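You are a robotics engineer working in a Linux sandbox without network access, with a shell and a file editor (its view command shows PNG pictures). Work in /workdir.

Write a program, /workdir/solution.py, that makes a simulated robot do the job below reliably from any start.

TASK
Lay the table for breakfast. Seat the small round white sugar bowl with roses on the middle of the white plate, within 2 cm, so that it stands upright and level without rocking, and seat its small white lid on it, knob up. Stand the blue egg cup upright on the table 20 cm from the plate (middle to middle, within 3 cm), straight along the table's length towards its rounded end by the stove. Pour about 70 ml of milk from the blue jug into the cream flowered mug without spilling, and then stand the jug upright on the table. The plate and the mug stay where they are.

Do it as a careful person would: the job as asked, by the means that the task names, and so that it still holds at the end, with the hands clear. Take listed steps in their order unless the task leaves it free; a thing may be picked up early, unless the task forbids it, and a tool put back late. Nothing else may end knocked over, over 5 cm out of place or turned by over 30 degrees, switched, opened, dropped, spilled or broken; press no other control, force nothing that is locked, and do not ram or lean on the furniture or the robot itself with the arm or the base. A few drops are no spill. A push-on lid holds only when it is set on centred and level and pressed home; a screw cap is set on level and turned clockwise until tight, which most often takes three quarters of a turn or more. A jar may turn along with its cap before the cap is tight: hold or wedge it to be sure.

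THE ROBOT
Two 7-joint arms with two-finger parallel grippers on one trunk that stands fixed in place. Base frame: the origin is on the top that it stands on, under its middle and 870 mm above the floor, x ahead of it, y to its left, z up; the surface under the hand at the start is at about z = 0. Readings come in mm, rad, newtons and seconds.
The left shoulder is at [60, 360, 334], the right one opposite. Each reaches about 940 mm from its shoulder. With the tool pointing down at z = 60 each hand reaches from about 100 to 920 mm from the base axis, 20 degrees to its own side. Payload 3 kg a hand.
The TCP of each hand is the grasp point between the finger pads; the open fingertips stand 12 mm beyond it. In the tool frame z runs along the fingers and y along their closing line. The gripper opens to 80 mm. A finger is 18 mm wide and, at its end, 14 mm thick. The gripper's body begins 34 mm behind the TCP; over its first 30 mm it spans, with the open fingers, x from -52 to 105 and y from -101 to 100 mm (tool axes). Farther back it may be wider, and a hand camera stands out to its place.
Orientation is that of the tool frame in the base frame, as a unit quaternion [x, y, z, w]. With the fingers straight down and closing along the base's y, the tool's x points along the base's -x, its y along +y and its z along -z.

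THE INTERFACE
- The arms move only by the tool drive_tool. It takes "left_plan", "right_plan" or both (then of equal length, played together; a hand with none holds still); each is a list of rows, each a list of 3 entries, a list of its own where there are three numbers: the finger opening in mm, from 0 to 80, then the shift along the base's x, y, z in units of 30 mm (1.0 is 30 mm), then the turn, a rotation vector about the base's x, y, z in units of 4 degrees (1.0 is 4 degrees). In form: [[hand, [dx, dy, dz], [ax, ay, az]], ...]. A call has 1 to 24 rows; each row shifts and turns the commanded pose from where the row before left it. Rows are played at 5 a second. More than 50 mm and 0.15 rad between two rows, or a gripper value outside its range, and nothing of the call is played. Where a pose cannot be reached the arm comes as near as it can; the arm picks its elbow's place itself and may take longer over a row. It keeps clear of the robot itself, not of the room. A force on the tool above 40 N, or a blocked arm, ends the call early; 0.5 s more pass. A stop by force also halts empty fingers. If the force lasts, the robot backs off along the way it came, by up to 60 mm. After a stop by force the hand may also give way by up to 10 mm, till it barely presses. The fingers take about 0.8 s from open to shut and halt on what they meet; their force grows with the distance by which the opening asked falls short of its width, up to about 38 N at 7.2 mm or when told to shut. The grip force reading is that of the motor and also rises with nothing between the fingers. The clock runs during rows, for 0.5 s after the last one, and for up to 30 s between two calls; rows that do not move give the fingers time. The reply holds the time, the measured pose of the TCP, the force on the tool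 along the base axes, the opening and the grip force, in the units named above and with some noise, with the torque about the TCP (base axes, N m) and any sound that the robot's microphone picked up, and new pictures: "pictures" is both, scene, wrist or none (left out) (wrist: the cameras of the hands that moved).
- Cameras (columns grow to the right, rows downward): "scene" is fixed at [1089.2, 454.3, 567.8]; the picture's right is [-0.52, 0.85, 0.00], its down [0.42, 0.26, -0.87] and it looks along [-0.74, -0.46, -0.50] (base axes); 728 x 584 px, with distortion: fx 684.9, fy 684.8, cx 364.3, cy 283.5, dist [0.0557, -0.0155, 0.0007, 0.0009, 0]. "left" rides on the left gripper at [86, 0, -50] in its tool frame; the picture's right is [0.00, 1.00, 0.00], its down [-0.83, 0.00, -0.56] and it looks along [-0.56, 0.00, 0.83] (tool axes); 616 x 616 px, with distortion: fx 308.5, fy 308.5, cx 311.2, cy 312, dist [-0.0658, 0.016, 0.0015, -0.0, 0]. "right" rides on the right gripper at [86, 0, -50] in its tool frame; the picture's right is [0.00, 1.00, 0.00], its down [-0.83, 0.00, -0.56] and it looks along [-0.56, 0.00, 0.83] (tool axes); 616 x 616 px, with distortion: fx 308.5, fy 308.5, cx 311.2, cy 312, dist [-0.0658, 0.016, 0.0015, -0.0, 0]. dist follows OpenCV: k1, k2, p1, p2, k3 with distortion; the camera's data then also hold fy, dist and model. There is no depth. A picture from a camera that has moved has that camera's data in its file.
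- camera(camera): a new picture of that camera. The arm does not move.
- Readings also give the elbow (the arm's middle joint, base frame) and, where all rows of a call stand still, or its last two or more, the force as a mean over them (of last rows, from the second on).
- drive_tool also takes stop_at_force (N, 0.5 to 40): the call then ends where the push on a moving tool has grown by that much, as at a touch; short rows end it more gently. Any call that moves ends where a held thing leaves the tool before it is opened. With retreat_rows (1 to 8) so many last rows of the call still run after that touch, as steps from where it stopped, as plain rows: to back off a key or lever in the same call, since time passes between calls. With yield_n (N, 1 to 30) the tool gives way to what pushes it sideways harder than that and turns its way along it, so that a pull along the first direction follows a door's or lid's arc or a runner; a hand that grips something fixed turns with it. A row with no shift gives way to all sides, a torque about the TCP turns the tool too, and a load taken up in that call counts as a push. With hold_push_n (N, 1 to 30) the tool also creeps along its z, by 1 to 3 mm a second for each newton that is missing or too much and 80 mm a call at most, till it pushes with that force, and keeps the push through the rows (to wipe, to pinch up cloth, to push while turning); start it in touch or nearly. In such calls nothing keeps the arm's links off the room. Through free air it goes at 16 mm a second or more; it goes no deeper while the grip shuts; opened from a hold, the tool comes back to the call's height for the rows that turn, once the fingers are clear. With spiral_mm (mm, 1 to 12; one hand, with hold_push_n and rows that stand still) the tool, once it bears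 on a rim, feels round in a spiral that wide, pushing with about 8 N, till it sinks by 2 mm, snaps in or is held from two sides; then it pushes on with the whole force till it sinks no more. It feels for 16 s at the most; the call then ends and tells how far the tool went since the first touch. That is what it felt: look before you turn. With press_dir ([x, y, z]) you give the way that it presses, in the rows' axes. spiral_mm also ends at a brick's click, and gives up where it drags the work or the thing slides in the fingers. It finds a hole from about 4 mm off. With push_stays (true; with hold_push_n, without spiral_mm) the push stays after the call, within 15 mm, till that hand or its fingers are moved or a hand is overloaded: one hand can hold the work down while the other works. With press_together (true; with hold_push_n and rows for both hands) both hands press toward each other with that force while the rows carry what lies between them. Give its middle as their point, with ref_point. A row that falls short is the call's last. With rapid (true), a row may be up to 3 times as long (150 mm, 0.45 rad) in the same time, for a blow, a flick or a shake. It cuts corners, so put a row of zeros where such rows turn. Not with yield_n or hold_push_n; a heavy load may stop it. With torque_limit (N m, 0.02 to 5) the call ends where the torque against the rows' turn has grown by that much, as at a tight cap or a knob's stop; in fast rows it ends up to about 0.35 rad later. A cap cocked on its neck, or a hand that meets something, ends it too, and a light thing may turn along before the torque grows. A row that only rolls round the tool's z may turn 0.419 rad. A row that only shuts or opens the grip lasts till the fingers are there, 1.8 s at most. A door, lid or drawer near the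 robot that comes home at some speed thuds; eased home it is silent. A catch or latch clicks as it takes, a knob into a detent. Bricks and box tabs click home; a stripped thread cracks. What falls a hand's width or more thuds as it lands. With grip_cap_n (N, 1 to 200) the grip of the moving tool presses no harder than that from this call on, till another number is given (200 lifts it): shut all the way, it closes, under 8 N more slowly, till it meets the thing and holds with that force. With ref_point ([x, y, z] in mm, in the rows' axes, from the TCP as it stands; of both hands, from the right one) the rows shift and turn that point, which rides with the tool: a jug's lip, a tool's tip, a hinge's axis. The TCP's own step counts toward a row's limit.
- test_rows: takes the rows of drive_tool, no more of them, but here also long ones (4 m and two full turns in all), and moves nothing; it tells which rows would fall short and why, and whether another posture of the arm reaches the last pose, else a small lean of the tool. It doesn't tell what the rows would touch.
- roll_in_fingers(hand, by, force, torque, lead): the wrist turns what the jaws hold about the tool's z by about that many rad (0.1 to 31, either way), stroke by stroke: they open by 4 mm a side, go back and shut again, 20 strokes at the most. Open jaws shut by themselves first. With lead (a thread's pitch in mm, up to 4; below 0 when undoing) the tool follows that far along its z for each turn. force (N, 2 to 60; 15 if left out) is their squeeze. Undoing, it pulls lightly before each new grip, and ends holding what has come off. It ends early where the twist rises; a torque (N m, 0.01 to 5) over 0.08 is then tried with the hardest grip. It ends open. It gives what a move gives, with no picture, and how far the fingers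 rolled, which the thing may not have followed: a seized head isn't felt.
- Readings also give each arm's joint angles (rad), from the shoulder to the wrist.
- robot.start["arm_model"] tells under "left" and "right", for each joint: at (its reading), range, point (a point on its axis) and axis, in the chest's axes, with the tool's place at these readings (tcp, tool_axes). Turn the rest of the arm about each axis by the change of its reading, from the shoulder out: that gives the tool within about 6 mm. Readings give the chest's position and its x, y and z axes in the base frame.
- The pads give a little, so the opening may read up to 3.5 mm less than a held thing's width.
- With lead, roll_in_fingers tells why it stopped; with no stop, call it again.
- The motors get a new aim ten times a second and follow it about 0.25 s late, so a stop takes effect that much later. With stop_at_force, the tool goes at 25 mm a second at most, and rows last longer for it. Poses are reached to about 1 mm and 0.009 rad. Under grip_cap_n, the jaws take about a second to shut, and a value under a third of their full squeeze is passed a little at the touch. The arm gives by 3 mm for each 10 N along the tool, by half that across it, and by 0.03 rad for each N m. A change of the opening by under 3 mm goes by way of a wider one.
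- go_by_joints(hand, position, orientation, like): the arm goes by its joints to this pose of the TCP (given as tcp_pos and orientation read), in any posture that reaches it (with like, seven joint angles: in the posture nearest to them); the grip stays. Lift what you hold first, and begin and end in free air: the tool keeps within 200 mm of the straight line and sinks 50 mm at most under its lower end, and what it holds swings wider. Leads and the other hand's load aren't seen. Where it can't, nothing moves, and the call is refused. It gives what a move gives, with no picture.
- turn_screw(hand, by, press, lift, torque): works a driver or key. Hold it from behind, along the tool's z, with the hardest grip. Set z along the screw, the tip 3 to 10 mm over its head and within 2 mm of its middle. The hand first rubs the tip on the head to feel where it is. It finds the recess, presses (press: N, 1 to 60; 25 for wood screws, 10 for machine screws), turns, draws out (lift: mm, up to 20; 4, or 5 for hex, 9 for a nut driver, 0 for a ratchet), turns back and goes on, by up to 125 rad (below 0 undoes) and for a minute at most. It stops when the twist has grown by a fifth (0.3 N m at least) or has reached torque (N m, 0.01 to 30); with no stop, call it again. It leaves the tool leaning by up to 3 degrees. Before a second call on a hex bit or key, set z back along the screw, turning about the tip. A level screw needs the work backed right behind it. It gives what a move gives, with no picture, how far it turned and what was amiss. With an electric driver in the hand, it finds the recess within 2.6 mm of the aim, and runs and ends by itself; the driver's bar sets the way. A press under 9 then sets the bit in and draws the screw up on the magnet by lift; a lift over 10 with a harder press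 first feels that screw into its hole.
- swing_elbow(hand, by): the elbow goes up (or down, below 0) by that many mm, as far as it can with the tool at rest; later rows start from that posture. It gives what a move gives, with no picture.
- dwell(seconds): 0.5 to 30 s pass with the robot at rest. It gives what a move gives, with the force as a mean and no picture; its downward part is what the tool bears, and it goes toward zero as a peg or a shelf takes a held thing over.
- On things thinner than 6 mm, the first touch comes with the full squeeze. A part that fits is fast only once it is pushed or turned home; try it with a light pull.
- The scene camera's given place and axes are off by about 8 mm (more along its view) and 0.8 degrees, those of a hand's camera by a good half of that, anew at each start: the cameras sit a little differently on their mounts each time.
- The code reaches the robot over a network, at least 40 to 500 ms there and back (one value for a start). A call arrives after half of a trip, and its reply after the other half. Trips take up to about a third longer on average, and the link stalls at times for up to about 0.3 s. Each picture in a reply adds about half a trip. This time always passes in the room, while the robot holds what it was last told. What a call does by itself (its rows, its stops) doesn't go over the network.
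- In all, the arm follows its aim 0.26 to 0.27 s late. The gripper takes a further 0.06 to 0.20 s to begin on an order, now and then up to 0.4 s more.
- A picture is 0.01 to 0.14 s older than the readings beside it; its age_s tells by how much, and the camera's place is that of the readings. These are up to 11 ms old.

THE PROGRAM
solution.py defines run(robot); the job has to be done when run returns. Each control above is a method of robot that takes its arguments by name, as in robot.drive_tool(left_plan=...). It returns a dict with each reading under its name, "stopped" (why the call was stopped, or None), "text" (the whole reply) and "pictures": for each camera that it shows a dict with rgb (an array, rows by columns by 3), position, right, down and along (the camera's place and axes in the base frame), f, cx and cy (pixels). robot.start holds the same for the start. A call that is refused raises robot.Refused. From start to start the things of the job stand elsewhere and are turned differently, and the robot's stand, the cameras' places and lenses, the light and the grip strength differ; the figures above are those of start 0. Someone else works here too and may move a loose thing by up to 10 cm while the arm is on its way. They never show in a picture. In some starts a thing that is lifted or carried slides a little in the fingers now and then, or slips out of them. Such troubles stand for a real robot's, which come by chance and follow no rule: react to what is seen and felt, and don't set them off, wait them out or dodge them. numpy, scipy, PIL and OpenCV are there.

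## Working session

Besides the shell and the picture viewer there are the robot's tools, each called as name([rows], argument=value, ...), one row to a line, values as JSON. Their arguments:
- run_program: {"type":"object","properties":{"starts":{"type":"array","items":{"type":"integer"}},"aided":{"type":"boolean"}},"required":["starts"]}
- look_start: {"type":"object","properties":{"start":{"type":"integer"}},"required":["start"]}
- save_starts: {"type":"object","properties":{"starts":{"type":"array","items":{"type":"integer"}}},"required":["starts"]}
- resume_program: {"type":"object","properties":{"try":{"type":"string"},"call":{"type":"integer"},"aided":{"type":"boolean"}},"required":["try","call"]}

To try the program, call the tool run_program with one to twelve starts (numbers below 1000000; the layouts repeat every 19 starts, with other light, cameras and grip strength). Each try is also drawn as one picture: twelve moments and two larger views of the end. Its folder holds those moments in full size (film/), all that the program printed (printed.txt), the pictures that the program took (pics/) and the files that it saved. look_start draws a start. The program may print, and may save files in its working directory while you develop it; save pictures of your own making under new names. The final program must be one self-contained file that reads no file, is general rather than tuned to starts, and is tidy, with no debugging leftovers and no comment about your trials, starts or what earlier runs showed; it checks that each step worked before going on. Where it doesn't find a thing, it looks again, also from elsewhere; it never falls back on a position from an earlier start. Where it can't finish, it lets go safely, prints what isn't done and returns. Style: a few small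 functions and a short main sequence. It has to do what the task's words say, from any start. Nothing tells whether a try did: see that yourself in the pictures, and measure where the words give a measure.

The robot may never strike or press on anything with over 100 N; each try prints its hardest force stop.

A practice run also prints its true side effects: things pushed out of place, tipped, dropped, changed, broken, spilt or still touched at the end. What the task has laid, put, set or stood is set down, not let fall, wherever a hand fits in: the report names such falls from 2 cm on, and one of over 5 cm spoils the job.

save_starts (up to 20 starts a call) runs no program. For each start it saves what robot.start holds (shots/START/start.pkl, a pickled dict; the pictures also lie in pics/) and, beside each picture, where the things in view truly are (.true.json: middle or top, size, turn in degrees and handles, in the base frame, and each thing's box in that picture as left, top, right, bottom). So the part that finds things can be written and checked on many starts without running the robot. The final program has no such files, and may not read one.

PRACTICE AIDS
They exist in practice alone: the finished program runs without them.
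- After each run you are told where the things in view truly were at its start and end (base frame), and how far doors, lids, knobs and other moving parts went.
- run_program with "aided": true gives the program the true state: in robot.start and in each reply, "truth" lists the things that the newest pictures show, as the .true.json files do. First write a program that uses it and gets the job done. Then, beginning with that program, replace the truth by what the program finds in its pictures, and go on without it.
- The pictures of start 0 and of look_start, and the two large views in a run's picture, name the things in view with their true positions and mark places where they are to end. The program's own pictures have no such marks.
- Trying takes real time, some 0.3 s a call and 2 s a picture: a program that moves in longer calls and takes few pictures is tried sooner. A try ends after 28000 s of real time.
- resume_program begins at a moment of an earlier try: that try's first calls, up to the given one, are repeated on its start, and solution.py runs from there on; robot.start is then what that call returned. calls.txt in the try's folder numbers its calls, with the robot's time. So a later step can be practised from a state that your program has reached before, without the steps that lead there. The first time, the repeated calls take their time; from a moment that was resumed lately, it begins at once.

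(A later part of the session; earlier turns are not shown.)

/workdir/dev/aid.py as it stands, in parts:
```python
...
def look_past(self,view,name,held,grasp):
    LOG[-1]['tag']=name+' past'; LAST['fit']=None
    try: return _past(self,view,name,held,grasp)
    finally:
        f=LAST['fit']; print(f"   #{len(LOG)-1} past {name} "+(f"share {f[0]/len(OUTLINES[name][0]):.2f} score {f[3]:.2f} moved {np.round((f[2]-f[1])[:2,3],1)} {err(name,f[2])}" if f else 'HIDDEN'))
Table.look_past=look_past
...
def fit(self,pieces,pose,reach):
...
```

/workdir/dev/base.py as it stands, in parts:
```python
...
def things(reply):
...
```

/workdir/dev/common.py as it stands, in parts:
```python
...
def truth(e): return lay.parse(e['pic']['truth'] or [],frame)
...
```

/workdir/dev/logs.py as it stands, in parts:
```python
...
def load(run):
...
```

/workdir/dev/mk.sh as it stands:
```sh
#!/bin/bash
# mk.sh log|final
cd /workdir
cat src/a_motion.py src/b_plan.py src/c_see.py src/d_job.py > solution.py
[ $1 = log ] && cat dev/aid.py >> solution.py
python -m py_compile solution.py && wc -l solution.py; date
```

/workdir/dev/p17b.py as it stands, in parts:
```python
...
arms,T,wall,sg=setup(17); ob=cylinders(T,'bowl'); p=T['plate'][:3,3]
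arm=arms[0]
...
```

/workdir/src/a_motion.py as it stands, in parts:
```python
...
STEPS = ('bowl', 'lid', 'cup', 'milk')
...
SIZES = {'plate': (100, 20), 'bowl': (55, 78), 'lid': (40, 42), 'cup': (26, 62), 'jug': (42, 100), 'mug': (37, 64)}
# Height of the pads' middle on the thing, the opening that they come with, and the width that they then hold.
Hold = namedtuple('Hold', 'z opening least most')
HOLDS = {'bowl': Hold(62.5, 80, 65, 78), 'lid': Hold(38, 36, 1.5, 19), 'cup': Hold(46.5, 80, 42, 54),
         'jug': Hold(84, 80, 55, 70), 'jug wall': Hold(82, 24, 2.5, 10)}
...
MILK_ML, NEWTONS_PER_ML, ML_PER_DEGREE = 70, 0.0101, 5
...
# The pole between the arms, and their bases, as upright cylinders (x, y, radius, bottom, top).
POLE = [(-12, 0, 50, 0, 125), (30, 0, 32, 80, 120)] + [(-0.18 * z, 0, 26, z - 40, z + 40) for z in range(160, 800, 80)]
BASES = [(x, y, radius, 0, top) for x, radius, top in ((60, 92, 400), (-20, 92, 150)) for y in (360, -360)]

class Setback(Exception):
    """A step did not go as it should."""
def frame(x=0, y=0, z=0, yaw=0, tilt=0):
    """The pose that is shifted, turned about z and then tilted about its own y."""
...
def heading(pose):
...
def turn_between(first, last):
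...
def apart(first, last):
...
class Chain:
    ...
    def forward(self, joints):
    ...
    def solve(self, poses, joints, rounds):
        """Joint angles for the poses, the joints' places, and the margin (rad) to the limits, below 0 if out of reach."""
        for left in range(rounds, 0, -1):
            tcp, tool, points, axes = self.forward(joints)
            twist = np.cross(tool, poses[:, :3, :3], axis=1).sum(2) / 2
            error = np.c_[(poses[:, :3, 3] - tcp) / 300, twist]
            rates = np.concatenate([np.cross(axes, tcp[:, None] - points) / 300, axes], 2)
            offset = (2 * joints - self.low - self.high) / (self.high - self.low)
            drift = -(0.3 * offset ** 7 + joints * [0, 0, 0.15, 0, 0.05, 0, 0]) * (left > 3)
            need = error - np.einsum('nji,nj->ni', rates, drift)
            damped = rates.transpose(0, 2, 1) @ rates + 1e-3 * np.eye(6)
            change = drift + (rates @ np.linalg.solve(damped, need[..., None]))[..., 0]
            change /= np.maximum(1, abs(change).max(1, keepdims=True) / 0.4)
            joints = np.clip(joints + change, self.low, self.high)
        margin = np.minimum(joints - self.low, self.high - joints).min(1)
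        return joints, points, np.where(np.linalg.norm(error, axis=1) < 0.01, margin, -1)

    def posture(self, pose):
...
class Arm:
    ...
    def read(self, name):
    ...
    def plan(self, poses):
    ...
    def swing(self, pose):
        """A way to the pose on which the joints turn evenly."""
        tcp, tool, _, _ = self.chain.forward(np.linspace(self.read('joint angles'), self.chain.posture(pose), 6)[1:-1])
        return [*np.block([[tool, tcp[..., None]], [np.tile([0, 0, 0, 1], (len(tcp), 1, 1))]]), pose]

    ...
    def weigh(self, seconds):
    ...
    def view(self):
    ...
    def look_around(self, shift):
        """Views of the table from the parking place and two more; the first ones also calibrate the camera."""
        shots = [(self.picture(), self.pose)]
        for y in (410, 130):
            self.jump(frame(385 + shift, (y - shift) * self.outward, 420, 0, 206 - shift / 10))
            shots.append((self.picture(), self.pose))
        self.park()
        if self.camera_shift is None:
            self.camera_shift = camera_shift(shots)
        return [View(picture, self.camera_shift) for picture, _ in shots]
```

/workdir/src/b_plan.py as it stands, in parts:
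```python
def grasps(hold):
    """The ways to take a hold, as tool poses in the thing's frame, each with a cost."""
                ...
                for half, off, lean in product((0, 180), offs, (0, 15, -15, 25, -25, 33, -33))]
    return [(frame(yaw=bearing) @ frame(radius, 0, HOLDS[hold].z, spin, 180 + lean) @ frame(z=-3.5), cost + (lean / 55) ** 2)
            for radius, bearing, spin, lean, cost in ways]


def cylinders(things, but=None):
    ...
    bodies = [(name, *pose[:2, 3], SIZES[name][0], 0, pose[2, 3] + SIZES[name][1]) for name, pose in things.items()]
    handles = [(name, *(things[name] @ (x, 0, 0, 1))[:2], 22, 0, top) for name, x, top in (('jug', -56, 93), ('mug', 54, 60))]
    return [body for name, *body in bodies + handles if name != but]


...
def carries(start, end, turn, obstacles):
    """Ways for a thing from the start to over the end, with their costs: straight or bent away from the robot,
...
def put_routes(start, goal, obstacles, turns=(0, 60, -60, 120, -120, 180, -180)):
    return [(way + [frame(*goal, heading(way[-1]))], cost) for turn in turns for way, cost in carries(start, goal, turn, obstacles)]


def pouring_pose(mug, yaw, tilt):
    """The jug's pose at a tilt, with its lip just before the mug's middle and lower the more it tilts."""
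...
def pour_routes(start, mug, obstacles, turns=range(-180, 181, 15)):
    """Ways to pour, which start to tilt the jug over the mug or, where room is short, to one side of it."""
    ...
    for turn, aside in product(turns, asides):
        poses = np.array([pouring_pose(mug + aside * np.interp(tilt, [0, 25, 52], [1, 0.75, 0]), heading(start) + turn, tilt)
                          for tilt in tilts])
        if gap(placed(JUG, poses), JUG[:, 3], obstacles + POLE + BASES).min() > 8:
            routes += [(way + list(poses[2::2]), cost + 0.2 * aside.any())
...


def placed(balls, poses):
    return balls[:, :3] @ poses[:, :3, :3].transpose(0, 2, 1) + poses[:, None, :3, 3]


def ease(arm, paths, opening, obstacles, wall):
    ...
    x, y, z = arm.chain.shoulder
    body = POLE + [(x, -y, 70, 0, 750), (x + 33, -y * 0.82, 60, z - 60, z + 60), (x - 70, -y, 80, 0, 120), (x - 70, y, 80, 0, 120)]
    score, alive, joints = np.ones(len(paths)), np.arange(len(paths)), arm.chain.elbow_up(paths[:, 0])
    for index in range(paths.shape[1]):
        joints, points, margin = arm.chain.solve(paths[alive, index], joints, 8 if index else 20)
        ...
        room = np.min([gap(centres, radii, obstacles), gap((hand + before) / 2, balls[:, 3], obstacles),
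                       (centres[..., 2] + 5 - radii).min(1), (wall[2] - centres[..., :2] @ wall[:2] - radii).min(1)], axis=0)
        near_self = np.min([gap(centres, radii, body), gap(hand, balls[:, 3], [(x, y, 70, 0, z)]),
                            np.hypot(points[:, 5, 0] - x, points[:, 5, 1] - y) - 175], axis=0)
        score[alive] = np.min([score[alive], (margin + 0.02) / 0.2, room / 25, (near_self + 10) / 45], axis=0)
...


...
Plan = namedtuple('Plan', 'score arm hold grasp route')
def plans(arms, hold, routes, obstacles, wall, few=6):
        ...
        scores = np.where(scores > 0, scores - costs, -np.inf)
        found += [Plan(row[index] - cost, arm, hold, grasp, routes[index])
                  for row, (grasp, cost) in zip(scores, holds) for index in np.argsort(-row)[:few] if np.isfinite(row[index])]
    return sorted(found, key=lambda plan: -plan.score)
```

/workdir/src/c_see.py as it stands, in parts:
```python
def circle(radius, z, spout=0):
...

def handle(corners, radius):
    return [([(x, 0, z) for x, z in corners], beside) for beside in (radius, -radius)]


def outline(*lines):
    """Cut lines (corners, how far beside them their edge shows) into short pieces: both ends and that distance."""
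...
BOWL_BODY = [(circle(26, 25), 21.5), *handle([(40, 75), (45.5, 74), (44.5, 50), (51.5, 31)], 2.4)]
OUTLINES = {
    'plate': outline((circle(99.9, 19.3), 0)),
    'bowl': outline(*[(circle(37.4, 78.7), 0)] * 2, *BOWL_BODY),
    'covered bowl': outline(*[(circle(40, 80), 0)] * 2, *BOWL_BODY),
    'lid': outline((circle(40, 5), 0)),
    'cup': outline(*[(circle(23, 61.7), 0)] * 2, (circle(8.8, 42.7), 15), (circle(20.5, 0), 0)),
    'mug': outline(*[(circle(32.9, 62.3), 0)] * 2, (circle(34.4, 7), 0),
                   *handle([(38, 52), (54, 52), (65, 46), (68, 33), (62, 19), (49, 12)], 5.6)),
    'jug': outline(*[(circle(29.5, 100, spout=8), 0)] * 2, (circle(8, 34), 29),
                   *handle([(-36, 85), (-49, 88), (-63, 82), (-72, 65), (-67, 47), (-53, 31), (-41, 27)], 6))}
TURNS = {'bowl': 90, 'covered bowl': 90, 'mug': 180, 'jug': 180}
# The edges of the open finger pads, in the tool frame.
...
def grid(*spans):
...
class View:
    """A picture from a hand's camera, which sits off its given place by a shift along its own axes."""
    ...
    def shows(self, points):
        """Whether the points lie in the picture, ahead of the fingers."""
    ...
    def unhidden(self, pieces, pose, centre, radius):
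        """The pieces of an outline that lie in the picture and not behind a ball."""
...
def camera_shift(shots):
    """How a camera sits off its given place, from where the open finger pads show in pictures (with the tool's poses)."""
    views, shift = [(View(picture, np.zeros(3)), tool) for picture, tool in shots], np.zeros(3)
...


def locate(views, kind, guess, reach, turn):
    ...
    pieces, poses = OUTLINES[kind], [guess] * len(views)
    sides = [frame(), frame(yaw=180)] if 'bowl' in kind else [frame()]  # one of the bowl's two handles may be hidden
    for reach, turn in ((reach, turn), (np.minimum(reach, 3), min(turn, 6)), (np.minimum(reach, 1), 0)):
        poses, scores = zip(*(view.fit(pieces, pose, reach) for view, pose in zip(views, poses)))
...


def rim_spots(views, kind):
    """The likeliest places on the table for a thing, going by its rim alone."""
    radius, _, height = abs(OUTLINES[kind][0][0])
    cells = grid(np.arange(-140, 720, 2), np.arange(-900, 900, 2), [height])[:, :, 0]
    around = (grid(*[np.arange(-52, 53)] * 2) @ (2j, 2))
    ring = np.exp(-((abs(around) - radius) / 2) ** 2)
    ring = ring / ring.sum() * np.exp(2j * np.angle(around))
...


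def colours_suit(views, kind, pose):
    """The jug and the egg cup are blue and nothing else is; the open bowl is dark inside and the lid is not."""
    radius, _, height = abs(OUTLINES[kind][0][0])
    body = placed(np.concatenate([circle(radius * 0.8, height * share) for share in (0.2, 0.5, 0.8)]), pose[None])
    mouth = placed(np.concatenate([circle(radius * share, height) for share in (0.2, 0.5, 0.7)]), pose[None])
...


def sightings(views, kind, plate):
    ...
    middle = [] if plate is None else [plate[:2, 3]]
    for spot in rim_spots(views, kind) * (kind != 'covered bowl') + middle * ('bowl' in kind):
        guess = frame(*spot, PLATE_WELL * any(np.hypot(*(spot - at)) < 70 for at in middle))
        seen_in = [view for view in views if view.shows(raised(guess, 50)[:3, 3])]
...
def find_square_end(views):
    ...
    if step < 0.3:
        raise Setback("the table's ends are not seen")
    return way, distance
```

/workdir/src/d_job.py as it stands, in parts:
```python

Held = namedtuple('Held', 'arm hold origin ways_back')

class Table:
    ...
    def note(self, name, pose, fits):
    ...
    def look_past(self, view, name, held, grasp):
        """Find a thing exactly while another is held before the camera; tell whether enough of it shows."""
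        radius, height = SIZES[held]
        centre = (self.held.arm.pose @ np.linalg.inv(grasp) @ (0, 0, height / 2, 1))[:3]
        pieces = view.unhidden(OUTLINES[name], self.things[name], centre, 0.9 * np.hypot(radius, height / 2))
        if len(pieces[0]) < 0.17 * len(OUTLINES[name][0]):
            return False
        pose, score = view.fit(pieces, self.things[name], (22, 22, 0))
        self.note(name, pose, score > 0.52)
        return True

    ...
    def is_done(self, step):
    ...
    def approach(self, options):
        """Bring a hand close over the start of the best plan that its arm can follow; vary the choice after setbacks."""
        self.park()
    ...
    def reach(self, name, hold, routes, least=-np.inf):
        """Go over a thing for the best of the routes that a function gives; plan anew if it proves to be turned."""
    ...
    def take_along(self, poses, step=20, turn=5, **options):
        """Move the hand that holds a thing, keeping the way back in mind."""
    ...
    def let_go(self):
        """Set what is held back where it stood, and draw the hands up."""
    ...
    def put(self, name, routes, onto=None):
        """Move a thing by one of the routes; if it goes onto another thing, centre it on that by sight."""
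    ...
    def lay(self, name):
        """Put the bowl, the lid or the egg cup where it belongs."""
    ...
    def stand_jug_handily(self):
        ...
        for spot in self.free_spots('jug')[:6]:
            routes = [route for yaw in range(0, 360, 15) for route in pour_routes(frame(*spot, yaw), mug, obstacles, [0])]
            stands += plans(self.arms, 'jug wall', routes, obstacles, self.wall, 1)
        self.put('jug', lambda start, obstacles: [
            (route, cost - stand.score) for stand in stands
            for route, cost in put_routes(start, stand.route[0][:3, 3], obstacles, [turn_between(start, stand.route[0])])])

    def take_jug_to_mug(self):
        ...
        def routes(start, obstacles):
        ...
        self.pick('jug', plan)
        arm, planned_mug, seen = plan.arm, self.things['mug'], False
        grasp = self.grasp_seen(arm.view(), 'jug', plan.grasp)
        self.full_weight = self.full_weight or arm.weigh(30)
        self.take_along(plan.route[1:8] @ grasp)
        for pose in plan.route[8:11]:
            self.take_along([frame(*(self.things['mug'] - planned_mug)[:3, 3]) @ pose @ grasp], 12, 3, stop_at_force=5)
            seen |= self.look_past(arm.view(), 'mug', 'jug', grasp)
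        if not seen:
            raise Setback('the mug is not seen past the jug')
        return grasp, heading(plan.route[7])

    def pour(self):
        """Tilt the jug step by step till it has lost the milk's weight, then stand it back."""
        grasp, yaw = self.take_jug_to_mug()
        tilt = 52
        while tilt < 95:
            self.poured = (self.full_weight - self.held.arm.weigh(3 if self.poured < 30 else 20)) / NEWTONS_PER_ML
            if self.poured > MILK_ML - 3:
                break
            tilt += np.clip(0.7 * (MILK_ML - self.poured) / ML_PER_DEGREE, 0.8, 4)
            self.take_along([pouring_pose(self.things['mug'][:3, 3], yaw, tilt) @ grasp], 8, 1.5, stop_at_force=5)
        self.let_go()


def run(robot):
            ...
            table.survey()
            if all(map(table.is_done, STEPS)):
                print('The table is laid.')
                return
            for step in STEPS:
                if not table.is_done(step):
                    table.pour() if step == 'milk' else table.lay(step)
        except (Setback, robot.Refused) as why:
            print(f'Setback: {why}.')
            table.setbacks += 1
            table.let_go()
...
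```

View /workdir/dev/show.png

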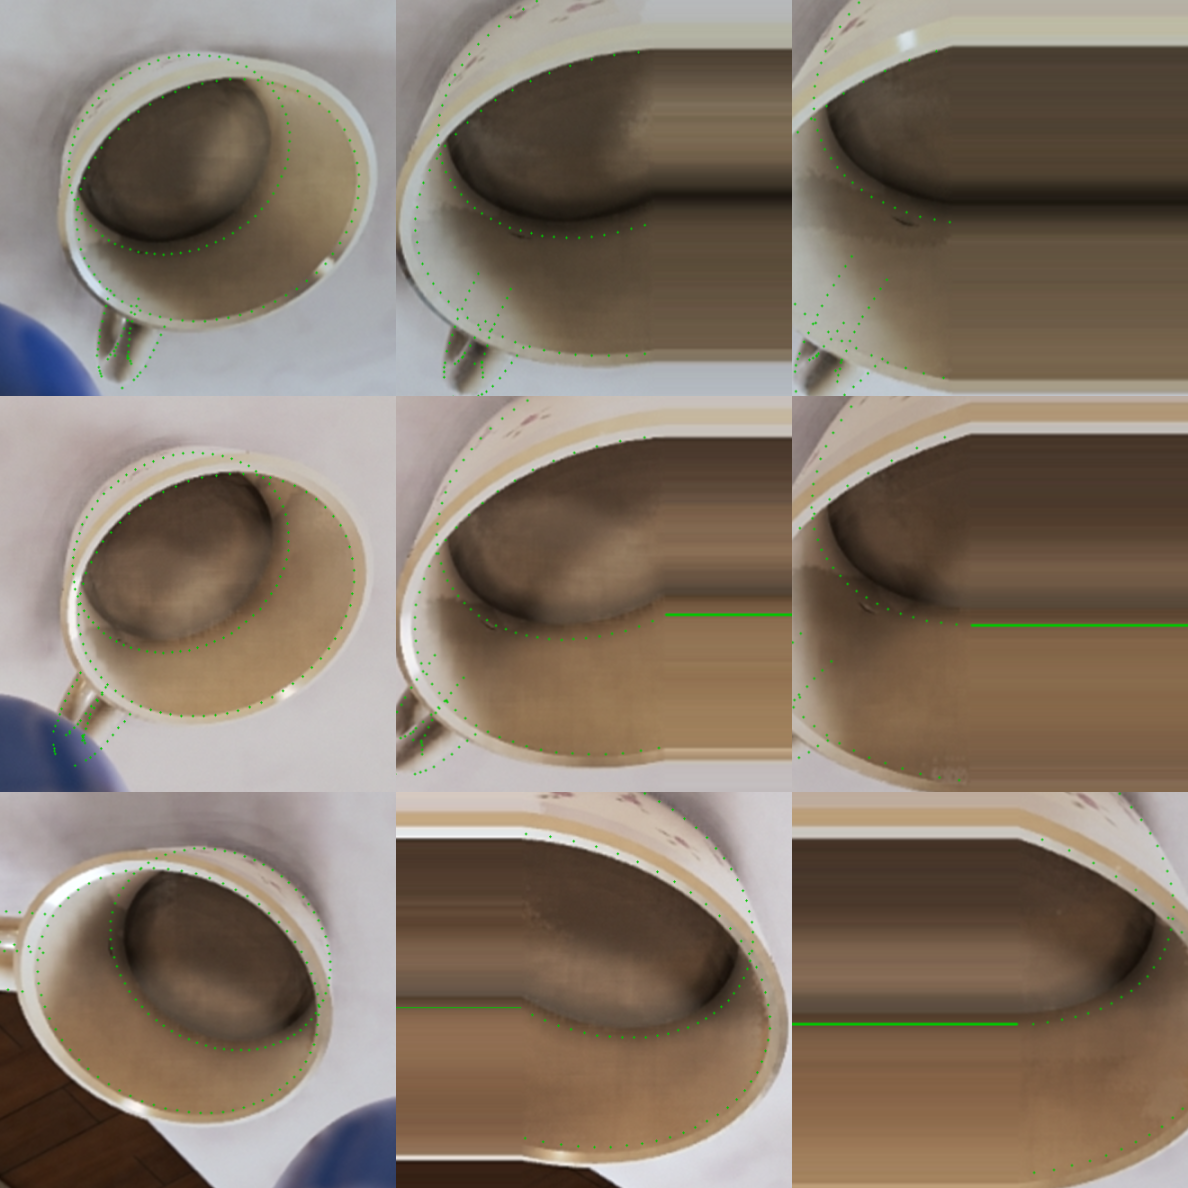

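```bash
cd /workdir; cat > dev/t5.py <<'E'
exec(open('/workdir/dev/common.py').read())
rng=np.random.default_rng(0)
RIM=outline((circle(32.9,62.3),0))
for run in ('030_start33','030_start21','030_start29','028_start36','028_start25','028_start33','028_start29','024_start26'):
    L=logs.load(run)
    for e in L:
        if e['tag'].startswith('mug'):
            v=View(e['pic'],e['shift']); T=truth(e)
            if 'mug' not in T or 'jug' not in T: continue
            c=(T['jug']@(0,0,50,1))[:3]; out=f"{run} {e['tag']}"
            for O in (OUTLINES['mug'],RIM):
                def tr(G):
                    p=v.unhidden(O,G,c,58)
                    if len(p[0])<0.17*len(O[0]): return None
                    P,s=v.fit(p,G,(22,22,0)); return P,s,len(p[0])/len(O[0])
                r=tr(frame(2,-2)@T['mug']); f=[0]
                for k in range(25):
                    a=rng.uniform(0,6.28); d=rng.uniform(25,100); G=frame(d*np.cos(a),d*np.sin(a))@T['mug']; q=tr(G)
                    if q and apart(q[0],G)<15: f.append(q[1])
                out+=f" | share {r[2]:.2f} s {r[1]:.2f} err {apart(r[0],T['mug']):.1f} false {max(f):.2f}" if r else ' | hidden'
            print(out,flush=True)
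E
time python dev/t5.py
```

```text
030_start33 mug past | share 0.57 s 0.85 err 1.1 false 0.25 | share 0.67 s 0.96 err 0.9 false 0.59
030_start33 mug past | share 0.34 s 0.81 err 1.4 false 0.37 | share 0.30 s 0.96 err 3.3 false 0.43
030_start33 mug past | share 0.24 s 0.73 err 2.5 false 0.00 | share 0.20 s 0.96 err 3.1 false 0.51
030_start21 mug past | share 0.54 s 0.86 err 1.2 false 0.16 | share 0.62 s 0.98 err 0.6 false 0.16
030_start21 mug past | share 0.37 s 0.74 err 2.4 false 0.27 | share 0.33 s 0.91 err 0.8 false 0.38
030_start21 mug past | share 0.26 s 0.70 err 2.3 false 0.26 | share 0.23 s 0.92 err 2.7 false 0.32
030_start29 mug past | share 0.60 s 0.82 err 0.6 false 0.36 | share 0.67 s 0.97 err 0.8 false 0.42
030_start29 mug past | share 0.33 s 0.86 err 1.1 false 0.43 | share 0.28 s 0.98 err 1.1 false 0.64
030_start29 mug past | share 0.22 s 0.73 err 2.0 false 0.17 | share 0.19 s 0.93 err 2.3 false 0.22
028_start36 mug | share 0.73 s 0.82 err 1.5 false 0.25 | share 0.68 s 0.98 err 1.3 false 0.40
028_start36 mug | share 0.46 s 0.84 err 1.0 false 0.51 | share 0.45 s 0.97 err 1.0 false 0.56
028_start36 mug | share 0.32 s 0.75 err 1.3 false 0.60 | share 0.32 s 0.88 err 1.2 false 0.00
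028_start25 mug | hidden | hidden
028_start25 mug | share 0.40 s 0.84 err 2.1 false 0.18 | share 0.42 s 0.98 err 2.7 false 0.50
028_start25 mug | share 0.29 s 0.75 err 3.8 false 0.21 | share 0.29 s 0.93 err 3.4 false 0.59
028_start33 mug | share 0.75 s 0.84 err 3.0 false 0.28 | share 0.67 s 0.97 err 2.5 false 0.48
028_start33 mug | share 0.36 s 0.81 err 1.7 false 0.00 | share 0.33 s 0.98 err 1.3 false 0.24
028_start29 mug | share 0.69 s 0.74 err 1.6 false 0.20 | share 0.65 s 0.94 err 1.5 false 0.30
028_start29 mug | share 0.35 s 0.86 err 1.0 false 0.25 | share 0.32 s 0.98 err 1.3 false 0.64
024_start26 mug | share 0.24 s 0.92 err 1.2 false 0.11 | share 0.29 s 0.98 err 1.1 false 0.17
real	1m22.329s
user	1m19.902s
sys	0m3.650s
```

```bash
cd /workdir; python - <<'E'
s=open('dev/t5.py').read()
s=s.replace("c=(T['jug']@(0,0,50,1))[:3];","c=min([(e['pose']@np.linalg.inv(g)@(0,0,50,1))[:3] for g,_ in grasps('jug wall')],key=lambda c:np.hypot(*(c[:2]-T['jug'][:2,3])));")
s=s.replace("range(25)","range(14)")
open('dev/t5.py','w').write(s)
E
time python dev/t5.py
```

```text
030_start33 mug past | share 0.64 s 0.85 err 1.1 false 0.19 | share 0.72 s 0.96 err 0.9 false 0.20
030_start33 mug past | share 0.45 s 0.72 err 3.3 false 0.33 | share 0.45 s 0.92 err 3.2 false 0.24
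030_start33 mug past | share 0.50 s 0.53 err 5.2 false 0.22 | share 0.48 s 0.82 err 5.4 false 0.38
030_start21 mug past | share 0.58 s 0.86 err 1.2 false 0.00 | share 0.67 s 0.98 err 0.9 false 0.17
030_start21 mug past | share 0.46 s 0.75 err 3.2 false 0.15 | share 0.48 s 0.92 err 0.8 false 0.72
030_start21 mug past | share 0.44 s 0.62 err 2.7 false 0.00 | share 0.48 s 0.85 err 2.7 false 0.31
030_start29 mug past | share 0.68 s 0.81 err 0.6 false 0.25 | share 0.74 s 0.97 err 0.8 false 0.18
030_start29 mug past | share 0.42 s 0.87 err 1.2 false 0.45 | share 0.45 s 0.97 err 1.4 false 0.57
030_start29 mug past | share 0.36 s 0.80 err 1.8 false 0.42 | share 0.45 s 0.93 err 1.8 false 0.44
028_start36 mug | share 0.83 s 0.82 err 1.1 false 0.31 | share 0.77 s 0.97 err 1.1 false 0.13
028_start36 mug | share 0.59 s 0.85 err 0.7 false 0.31 | share 0.70 s 0.96 err 0.9 false 0.28
028_start36 mug | share 0.46 s 0.77 err 1.3 false 0.24 | share 0.58 s 0.87 err 1.3 false 0.24
028_start25 mug | hidden | hidden
028_start25 mug | share 0.52 s 0.81 err 2.3 false 0.54 | share 0.55 s 0.98 err 2.7 false 0.11
028_start25 mug | share 0.49 s 0.65 err 3.3 false 0.27 | share 0.54 s 0.93 err 3.4 false 0.56
028_start33 mug | share 0.81 s 0.82 err 2.8 false 0.41 | share 0.71 s 0.97 err 2.5 false 0.24
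028_start33 mug | share 0.45 s 0.83 err 1.5 false 0.34 | share 0.49 s 0.96 err 1.1 false 0.23
028_start29 mug | share 0.76 s 0.74 err 1.4 false 0.18 | share 0.72 s 0.93 err 1.3 false 0.50
028_start29 mug | share 0.45 s 0.85 err 1.0 false 0.49 | share 0.51 s 0.94 err 1.3 false 0.61
024_start26 mug | share 0.24 s 0.92 err 1.2 false 0.00 | share 0.29 s 0.98 err 1.1 false 0.00
real	0m54.950s
user	0m53.853s
sys	0m2.625s
```

```bash
cd /workdir; cat > dev/t6.py <<'E'
exec(open('/workdir/dev/common.py').read())
rng=np.random.default_rng(0)
RIM=outline((circle(37.4,78.7),0))
for run in ('030_start33','030_start21','030_start29','028_start36','028_start25','028_start33','028_start29','024_start26','024_start25'):
    L=logs.load(run)
    for e in L:
        if e['tag'].startswith('bowl') and any(f[0]=='lid' for f in e.get('fits',[])) :
            v=View(e['pic'],e['shift']); T=truth(e)
            if 'bowl' not in T or 'lid' not in T: continue
            c=(T['lid']@(0,0,21,1))[:3]; out=f"{run} {e['tag']}"
            lidfit=[f for f in e['fits'] if f[0]=='lid'][0]; le=(lidfit[2]-T['lid'])[:2,3]
            for O in (OUTLINES['bowl'],RIM):
                def tr(G):
                    p=v.unhidden(O,G,c,41)
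                    if len(p[0])<0.17*len(O[0]): return None
                    P,s=v.fit(p,G,(22,22,0)); return P,s,len(p[0])/len(O[0])
                r=tr(frame(2,-2)@T['bowl']); f=[0]
                for k in range(8):
                    a=rng.uniform(0,6.28); d=rng.uniform(25,100); G=frame(d*np.cos(a),d*np.sin(a))@T['bowl']; q=tr(G)
                    if q and apart(q[0],G)<15: f.append(q[1])
                out+=f" | share {r[2]:.2f} s {r[1]:.2f} err {apart(r[0],T['bowl']):.1f} rel {np.hypot(*((r[0]-T['bowl'])[:2,3]-le)):.1f} false {max(f):.2f}" if r else ' | hidden'
            print(out,flush=True)
E
time python dev/t6.py
```

```text
030_start33 bowl past | share 1.00 s 0.79 err 0.9 rel 1.2 false 0.14 | share 1.00 s 0.94 err 1.0 rel 1.3 false 0.16
030_start21 bowl past | share 0.50 s 0.84 err 0.9 rel 0.8 false 0.19 | share 0.63 s 0.95 err 1.0 rel 0.7 false 0.00
030_start29 bowl past | share 1.00 s 0.75 err 0.5 rel 0.8 false 0.29 | share 1.00 s 0.93 err 0.6 rel 0.6 false 0.26
real	0m12.639s
user	0m12.030s
sys	0m0.948s
```

```bash
cd /workdir; cp -r src src_v2; python - <<'E'
import re
def sub(path, pairs):
    s=open(path).read()
    for a,b in pairs:
        assert s.count(a)==1,(path,a,s.count(a))
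        s=s.replace(a,b)
    open(path,'w').write(s)

sub('src/a_motion.py',[
('''        """Joint angles for the poses, the joints' places, and the margin (rad) to the limits, below 0 if out of reach."""''',
 '''        """Joint angles for the poses, the joints' places, and the margin (rad) to the limits (-1: out of reach)."""'''),
('''        tcp, tool, _, _ = self.chain.forward(np.linspace(self.read('joint angles'), self.chain.posture(pose), 6)[1:-1])
''','''        postures = np.linspace(self.read('joint angles'), self.chain.posture(pose), 6)[1:-1]
        tcp, tool, _, _ = self.chain.forward(postures)
'''),
('''POLE = [(-12, 0, 50, 0, 125), (30, 0, 32, 80, 120)] + [(-0.18 * z, 0, 26, z - 40, z + 40) for z in range(160, 800, 80)]
''','''POLE = [(-12, 0, 50, 0, 125), (30, 0, 32, 80, 120),
        *[(-0.18 * z, 0, 26, z - 40, z + 40) for z in range(160, 800, 80)]]
'''),
('''# Height of the pads' middle''','''# The radius and the height of the ring by which each thing is found.
RIMS = {'plate': (99.9, 19.3), 'bowl': (37.4, 78.7), 'covered bowl': (40, 80), 'lid': (40, 5),
        'cup': (23, 61.7), 'jug': (29.5, 100), 'mug': (32.9, 62.3)}
# Height of the pads' middle'''),
('''        return [View(picture, self.camera_shift) for picture, _ in shots]

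''','''        return [View(picture, self.camera_shift) for picture, _ in shots]


'''),
])

sub('src/b_plan.py',[
('''    return [(frame(yaw=bearing) @ frame(radius, 0, HOLDS[hold].z, spin, 180 + lean) @ frame(z=-3.5), cost + (lean / 55) ** 2)
            for radius, bearing, spin, lean, cost in ways]
''','''    return [(frame(yaw=bearing) @ frame(radius, 0, HOLDS[hold].z, spin, 180 + lean) @ frame(z=-3.5),
             cost + (lean / 55) ** 2) for radius, bearing, spin, lean, cost in ways]
'''),
('''    handles = [(name, *(things[name] @ (x, 0, 0, 1))[:2], 22, 0, top) for name, x, top in (('jug', -56, 93), ('mug', 54, 60))]
''','''    handles = [(name, *(things[name] @ (x, 0, 0, 1))[:2], 22, 0, top)
               for name, x, top in (('jug', -56, 93), ('mug', 54, 60))]
'''),
('''    return [(way + [frame(*goal, heading(way[-1]))], cost) for turn in turns for way, cost in carries(start, goal, turn, obstacles)]
''','''    return [(way + [frame(*goal, heading(way[-1]))], cost)
            for turn in turns for way, cost in carries(start, goal, turn, obstacles)]
'''),
('''        poses = np.array([pouring_pose(mug + aside * np.interp(tilt, [0, 25, 52], [1, 0.75, 0]), heading(start) + turn, tilt)
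                          for tilt in tilts])
''','''        poses = np.array([pouring_pose(mug + aside * np.interp(tilt, [0, 25, 52], [1, 0.75, 0]),
                                       heading(start) + turn, tilt) for tilt in tilts])
'''),
('''    body = POLE + [(x, -y, 70, 0, 750), (x + 33, -y * 0.82, 60, z - 60, z + 60), (x - 70, -y, 80, 0, 120), (x - 70, y, 80, 0, 120)]
''','''    body = POLE + [(x, -y, 70, 0, 750), (x + 33, -y * 0.82, 60, z - 60, z + 60),
                   (x - 70, -y, 80, 0, 120), (x - 70, y, 80, 0, 120)]
'''),
('''                       (centres[..., 2] + 5 - radii).min(1), (wall[2] - centres[..., :2] @ wall[:2] - radii).min(1)], axis=0)
''','''                       (centres[..., 2] + 5 - radii).min(1),
                       (wall[2] - centres[..., :2] @ wall[:2] - radii).min(1)], axis=0)
'''),
('''        found += [Plan(row[index] - cost, arm, hold, grasp, routes[index])
                  for row, (grasp, cost) in zip(scores, holds) for index in np.argsort(-row)[:few] if np.isfinite(row[index])]
    return sorted(found, key=lambda plan: -plan.score)

''','''        for row, (grasp, cost) in zip(scores, holds):
            found += [Plan(row[index] - cost, arm, hold, grasp, routes[index])
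                      for index in np.argsort(-row)[:few] if np.isfinite(row[index])]
    return sorted(found, key=lambda plan: -plan.score)


'''),
('''def placed(balls, poses):
''','''def placed(balls, poses):
    """The balls' centres in the base frame, for each pose of what they belong to."""
'''),
])

sub('src/c_see.py',[
('''OUTLINES = {
    'plate': outline((circle(99.9, 19.3), 0)),
    'bowl': outline(*[(circle(37.4, 78.7), 0)] * 2, *BOWL_BODY),
    'covered bowl': outline(*[(circle(40, 80), 0)] * 2, *BOWL_BODY),
    'lid': outline((circle(40, 5), 0)),
    'cup': outline(*[(circle(23, 61.7), 0)] * 2, (circle(8.8, 42.7), 15), (circle(20.5, 0), 0)),
    'mug': outline(*[(circle(32.9, 62.3), 0)] * 2, (circle(34.4, 7), 0),
                   *handle([(38, 52), (54, 52), (65, 46), (68, 33), (62, 19), (49, 12)], 5.6)),
    'jug': outline(*[(circle(29.5, 100, spout=8), 0)] * 2, (circle(8, 34), 29),
                   *handle([(-36, 85), (-49, 88), (-63, 82), (-72, 65), (-67, 47), (-53, 31), (-41, 27)], 6))}
TURNS =''','''OUTLINES = {  # a rim counts twice against the rest
    'plate': outline(rim('plate')),
    'bowl': outline(*[rim('bowl')] * 2, *BOWL_BODY),
    'covered bowl': outline(*[rim('covered bowl')] * 2, *BOWL_BODY),
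    'lid': outline(rim('lid')),
    'cup': outline(*[rim('cup')] * 2, (circle(8.8, 42.7), 15), (circle(20.5, 0), 0)),
    'mug': outline(*[rim('mug')] * 2, (circle(34.4, 7), 0),
                   *handle([(38, 52), (54, 52), (65, 46), (68, 33), (62, 19), (49, 12)], 5.6)),
    'jug': outline(*[rim('jug')] * 2, (circle(8, 34), 29),
                   *handle([(-36, 85), (-49, 88), (-63, 82), (-72, 65), (-67, 47), (-53, 31), (-41, 27)], 6))}
# How far each way a thing with a handle must be turned to show all its looks.
TURNS ='''),
('''def handle(corners, radius):''','''def rim(kind):
    return circle(*RIMS[kind], spout=8 * (kind == 'jug')), 0


def handle(corners, radius):'''),
('''    """The likeliest places on the table for a thing, going by its rim alone."""
    radius, _, height = abs(OUTLINES[kind][0][0])
''','''    """The likeliest places on the table for a thing, going by its rim alone."""
    radius, height = RIMS[kind]
'''),
('''the lid is not."""
    radius, _, height = abs(OUTLINES[kind][0][0])
''','''the lid is not."""
    radius, height = RIMS[kind]
'''),
('''    around = (grid(*[np.arange(-52, 53)] * 2) @ (2j, 2))
''','''    around = grid(*[np.arange(-52, 53)] * 2) @ (2j, 2)
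'''),
('''    for spot in rim_spots(views, kind) * (kind != 'covered bowl') + middle * ('bowl' in kind):
''','''    spots = [] if kind == 'covered bowl' else rim_spots(views, kind)
    for spot in spots + middle * ('bowl' in kind):
'''),
('''    sides = [frame(), frame(yaw=180)] if 'bowl' in kind else [frame()]  # one of the bowl's two handles may be hidden
''','''    sides = [frame(), frame(yaw=180)] if 'bowl' in kind else [frame()]  # one of its two handles may be hidden
'''),
('''        raise Setback("the table's ends are not seen")
    return way, distance

''','''        raise Setback("the table's ends are not seen")
    return way, distance
'''),
])

sub('src/d_job.py',[
('''Held = namedtuple''','''# What a hand holds, the tool's pose where it took it, and the ways that lead back there.
Held = namedtuple'''),
('''        pieces = view.unhidden(OUTLINES[name], self.things[name], centre, 0.9 * np.hypot(radius, height / 2))
        if len(pieces[0]) < 0.17 * len(OUTLINES[name][0]):
            return False
        pose, score = view.fit(pieces, self.things[name], (22, 22, 0))
        self.note(name, pose, score > 0.52)
''','''        whole = outline(rim(name))
        pieces = view.unhidden(whole, self.things[name], centre, 0.9 * np.hypot(radius, height / 2))
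        if len(pieces[0]) < 0.17 * len(whole[0]):
            return False
        pose, score = view.fit(pieces, self.things[name], (22, 22, 0))
        self.note(name, pose, score > 0.58)
'''),
('''        """Find a thing exactly while another is held before the camera; tell whether enough of it shows."""''',
 '''        """Find a thing's rim while another thing is held before the camera; tell whether enough of it shows."""'''),
('''        """Bring a hand close over the start of the best plan that its arm can follow; vary the choice after setbacks."""''',
 '''        """Bring a hand over the start of the best plan that its arm can follow; vary the choice after setbacks."""'''),
('''        self.put('jug', lambda start, obstacles: [
            (route, cost - stand.score) for stand in stands
            for route, cost in put_routes(start, stand.route[0][:3, 3], obstacles, [turn_between(start, stand.route[0])])])
''','''        self.put('jug', lambda start, obstacles: [
            (route, cost - score) for score, *_, (stand, *_) in stands
            for route, cost in put_routes(start, stand[:3, 3], obstacles, [turn_between(start, stand)])])
'''),
('''        for pose in plan.route[8:11]:
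            self.take_along([frame(*(self.things['mug'] - planned_mug)[:3, 3]) @ pose @ grasp], 12, 3, stop_at_force=5)
            seen |= self.look_past(arm.view(), 'mug', 'jug', grasp)
        if not seen:
''','''        for pose in plan.route[8:11]:
            shift = frame(*(self.things['mug'] - planned_mug)[:3, 3])
            self.take_along([shift @ pose @ grasp], 12, 3, stop_at_force=5)
            if looks < 2:
                looks += self.look_past(arm.view(), 'mug', 'jug', grasp)
        if not looks:
'''),
('''        arm, planned_mug, seen = plan.arm, self.things['mug'], False
''','''        arm, planned_mug, looks = plan.arm, self.things['mug'], 0
'''),
('''    def pour(self):
''','''    def weigh_milk(self):
        """Learn how much milk has left the jug: roughly at first, and closely once it is a good part."""
        for seconds in (3, 20):
            self.poured = (self.full_weight - self.held.arm.weigh(seconds)) / NEWTONS_PER_ML
            if self.poured < MILK_ML / 2:
                break

    def pour(self):
'''),
('''        tilt = 52
        while tilt < 95:
            self.poured = (self.full_weight - self.held.arm.weigh(3 if self.poured < 30 else 20)) / NEWTONS_PER_ML
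            if self.poured > MILK_ML - 3:
                break
            tilt += np.clip(0.7 * (MILK_ML - self.poured) / ML_PER_DEGREE, 0.8, 4)
            self.take_along([pouring_pose(self.things['mug'][:3, 3], yaw, tilt) @ grasp], 8, 1.5, stop_at_force=5)
        self.let_go()
''','''        tilt = 52
        self.weigh_milk()
        while self.poured < MILK_ML - 3 and tilt < 92:
            tilt += np.clip(0.7 * (MILK_ML - self.poured) / ML_PER_DEGREE, 0.8, 4)
            self.take_along([pouring_pose(self.things['mug'][:3, 3], yaw, tilt) @ grasp], 8, 1.5, stop_at_force=5)
            self.weigh_milk()
        self.let_go()
'''),
('''            if all(map(table.is_done, STEPS)):
                print('The table is laid.')
                return
            for step in STEPS:
                if not table.is_done(step):
                    table.pour() if step == 'milk' else table.lay(step)
''','''            if all(map(table.is_done, STEPS)):
                print('The table is laid.')
                return
            for name in ('bowl', 'lid', 'cup'):
                if not table.is_done(name):
                    table.lay(name)
            if not table.is_done('milk'):
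                table.pour()
'''),
])
sub('dev/aid.py',[("f[0]/len(OUTLINES[name][0])","f[0]/len(outline(rim(name))[0])")])
E
dev/mk.sh log; awk 'length>120 {print FILENAME": "FNR": "length}' src/*.py; python -m pyflakes solution.py 2>/dev/null | head; python dev/see_test.py 030_start21 | cut -c1-200
```

```text
942 solution.py
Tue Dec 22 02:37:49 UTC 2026
src/c_see.py: 126: 122
src/d_job.py: 200: 122
030_start21 [0.1 2.9 0.9] [-7.7 -1.6  5. ]
   bowl 0.82/0.56 d1 y8 | cup 0.76/0.00 d1 | jug 0.86/0.00 d2 y-1 | lid 0.92/0.00 d2 | mug 0.85/0.00 d1 y-2 | plate 0.94/0.00 d1 | end (90, 632) 14 s
   bowl 0.64/0.59 d1 y2 | cup 0.74/0.00 d2 | jug 0.87/0.00 d3 y0 | lid 0.00/0.74 d1 | mug 0.83/0.00 d1 y-2 | plate 0.94/0.00 d1 | end (90, 632) 13 s
```

```bash
cd /workdir; python - <<'E'
def sub(path, pairs):
    s=open(path).read()
    for a,b in pairs:
        assert s.count(a)==1,(path,a,s.count(a))
        s=s.replace(a,b)
    open(path,'w').write(s)
sub('src/c_see.py',[('''"""How a camera sits off its given place, from where the open finger pads show in pictures (with the tool's poses)."""''','''"""How a camera sits off its given place, from where the open finger pads show in (picture, tool pose) pairs."""''')])
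sub('src/d_job.py',[('''            routes = [route for yaw in range(0, 360, 15) for route in pour_routes(frame(*spot, yaw), mug, obstacles, [0])]
''','''            routes = [route for yaw in range(0, 360, 15)
                      for route in pour_routes(frame(*spot, yaw), mug, obstacles, [0])]
''')])
E
dev/mk.sh log; awk 'length>120 {print FILENAME": "FNR": "length}' src/*.py
```

```text
943 solution.py
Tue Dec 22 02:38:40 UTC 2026
```

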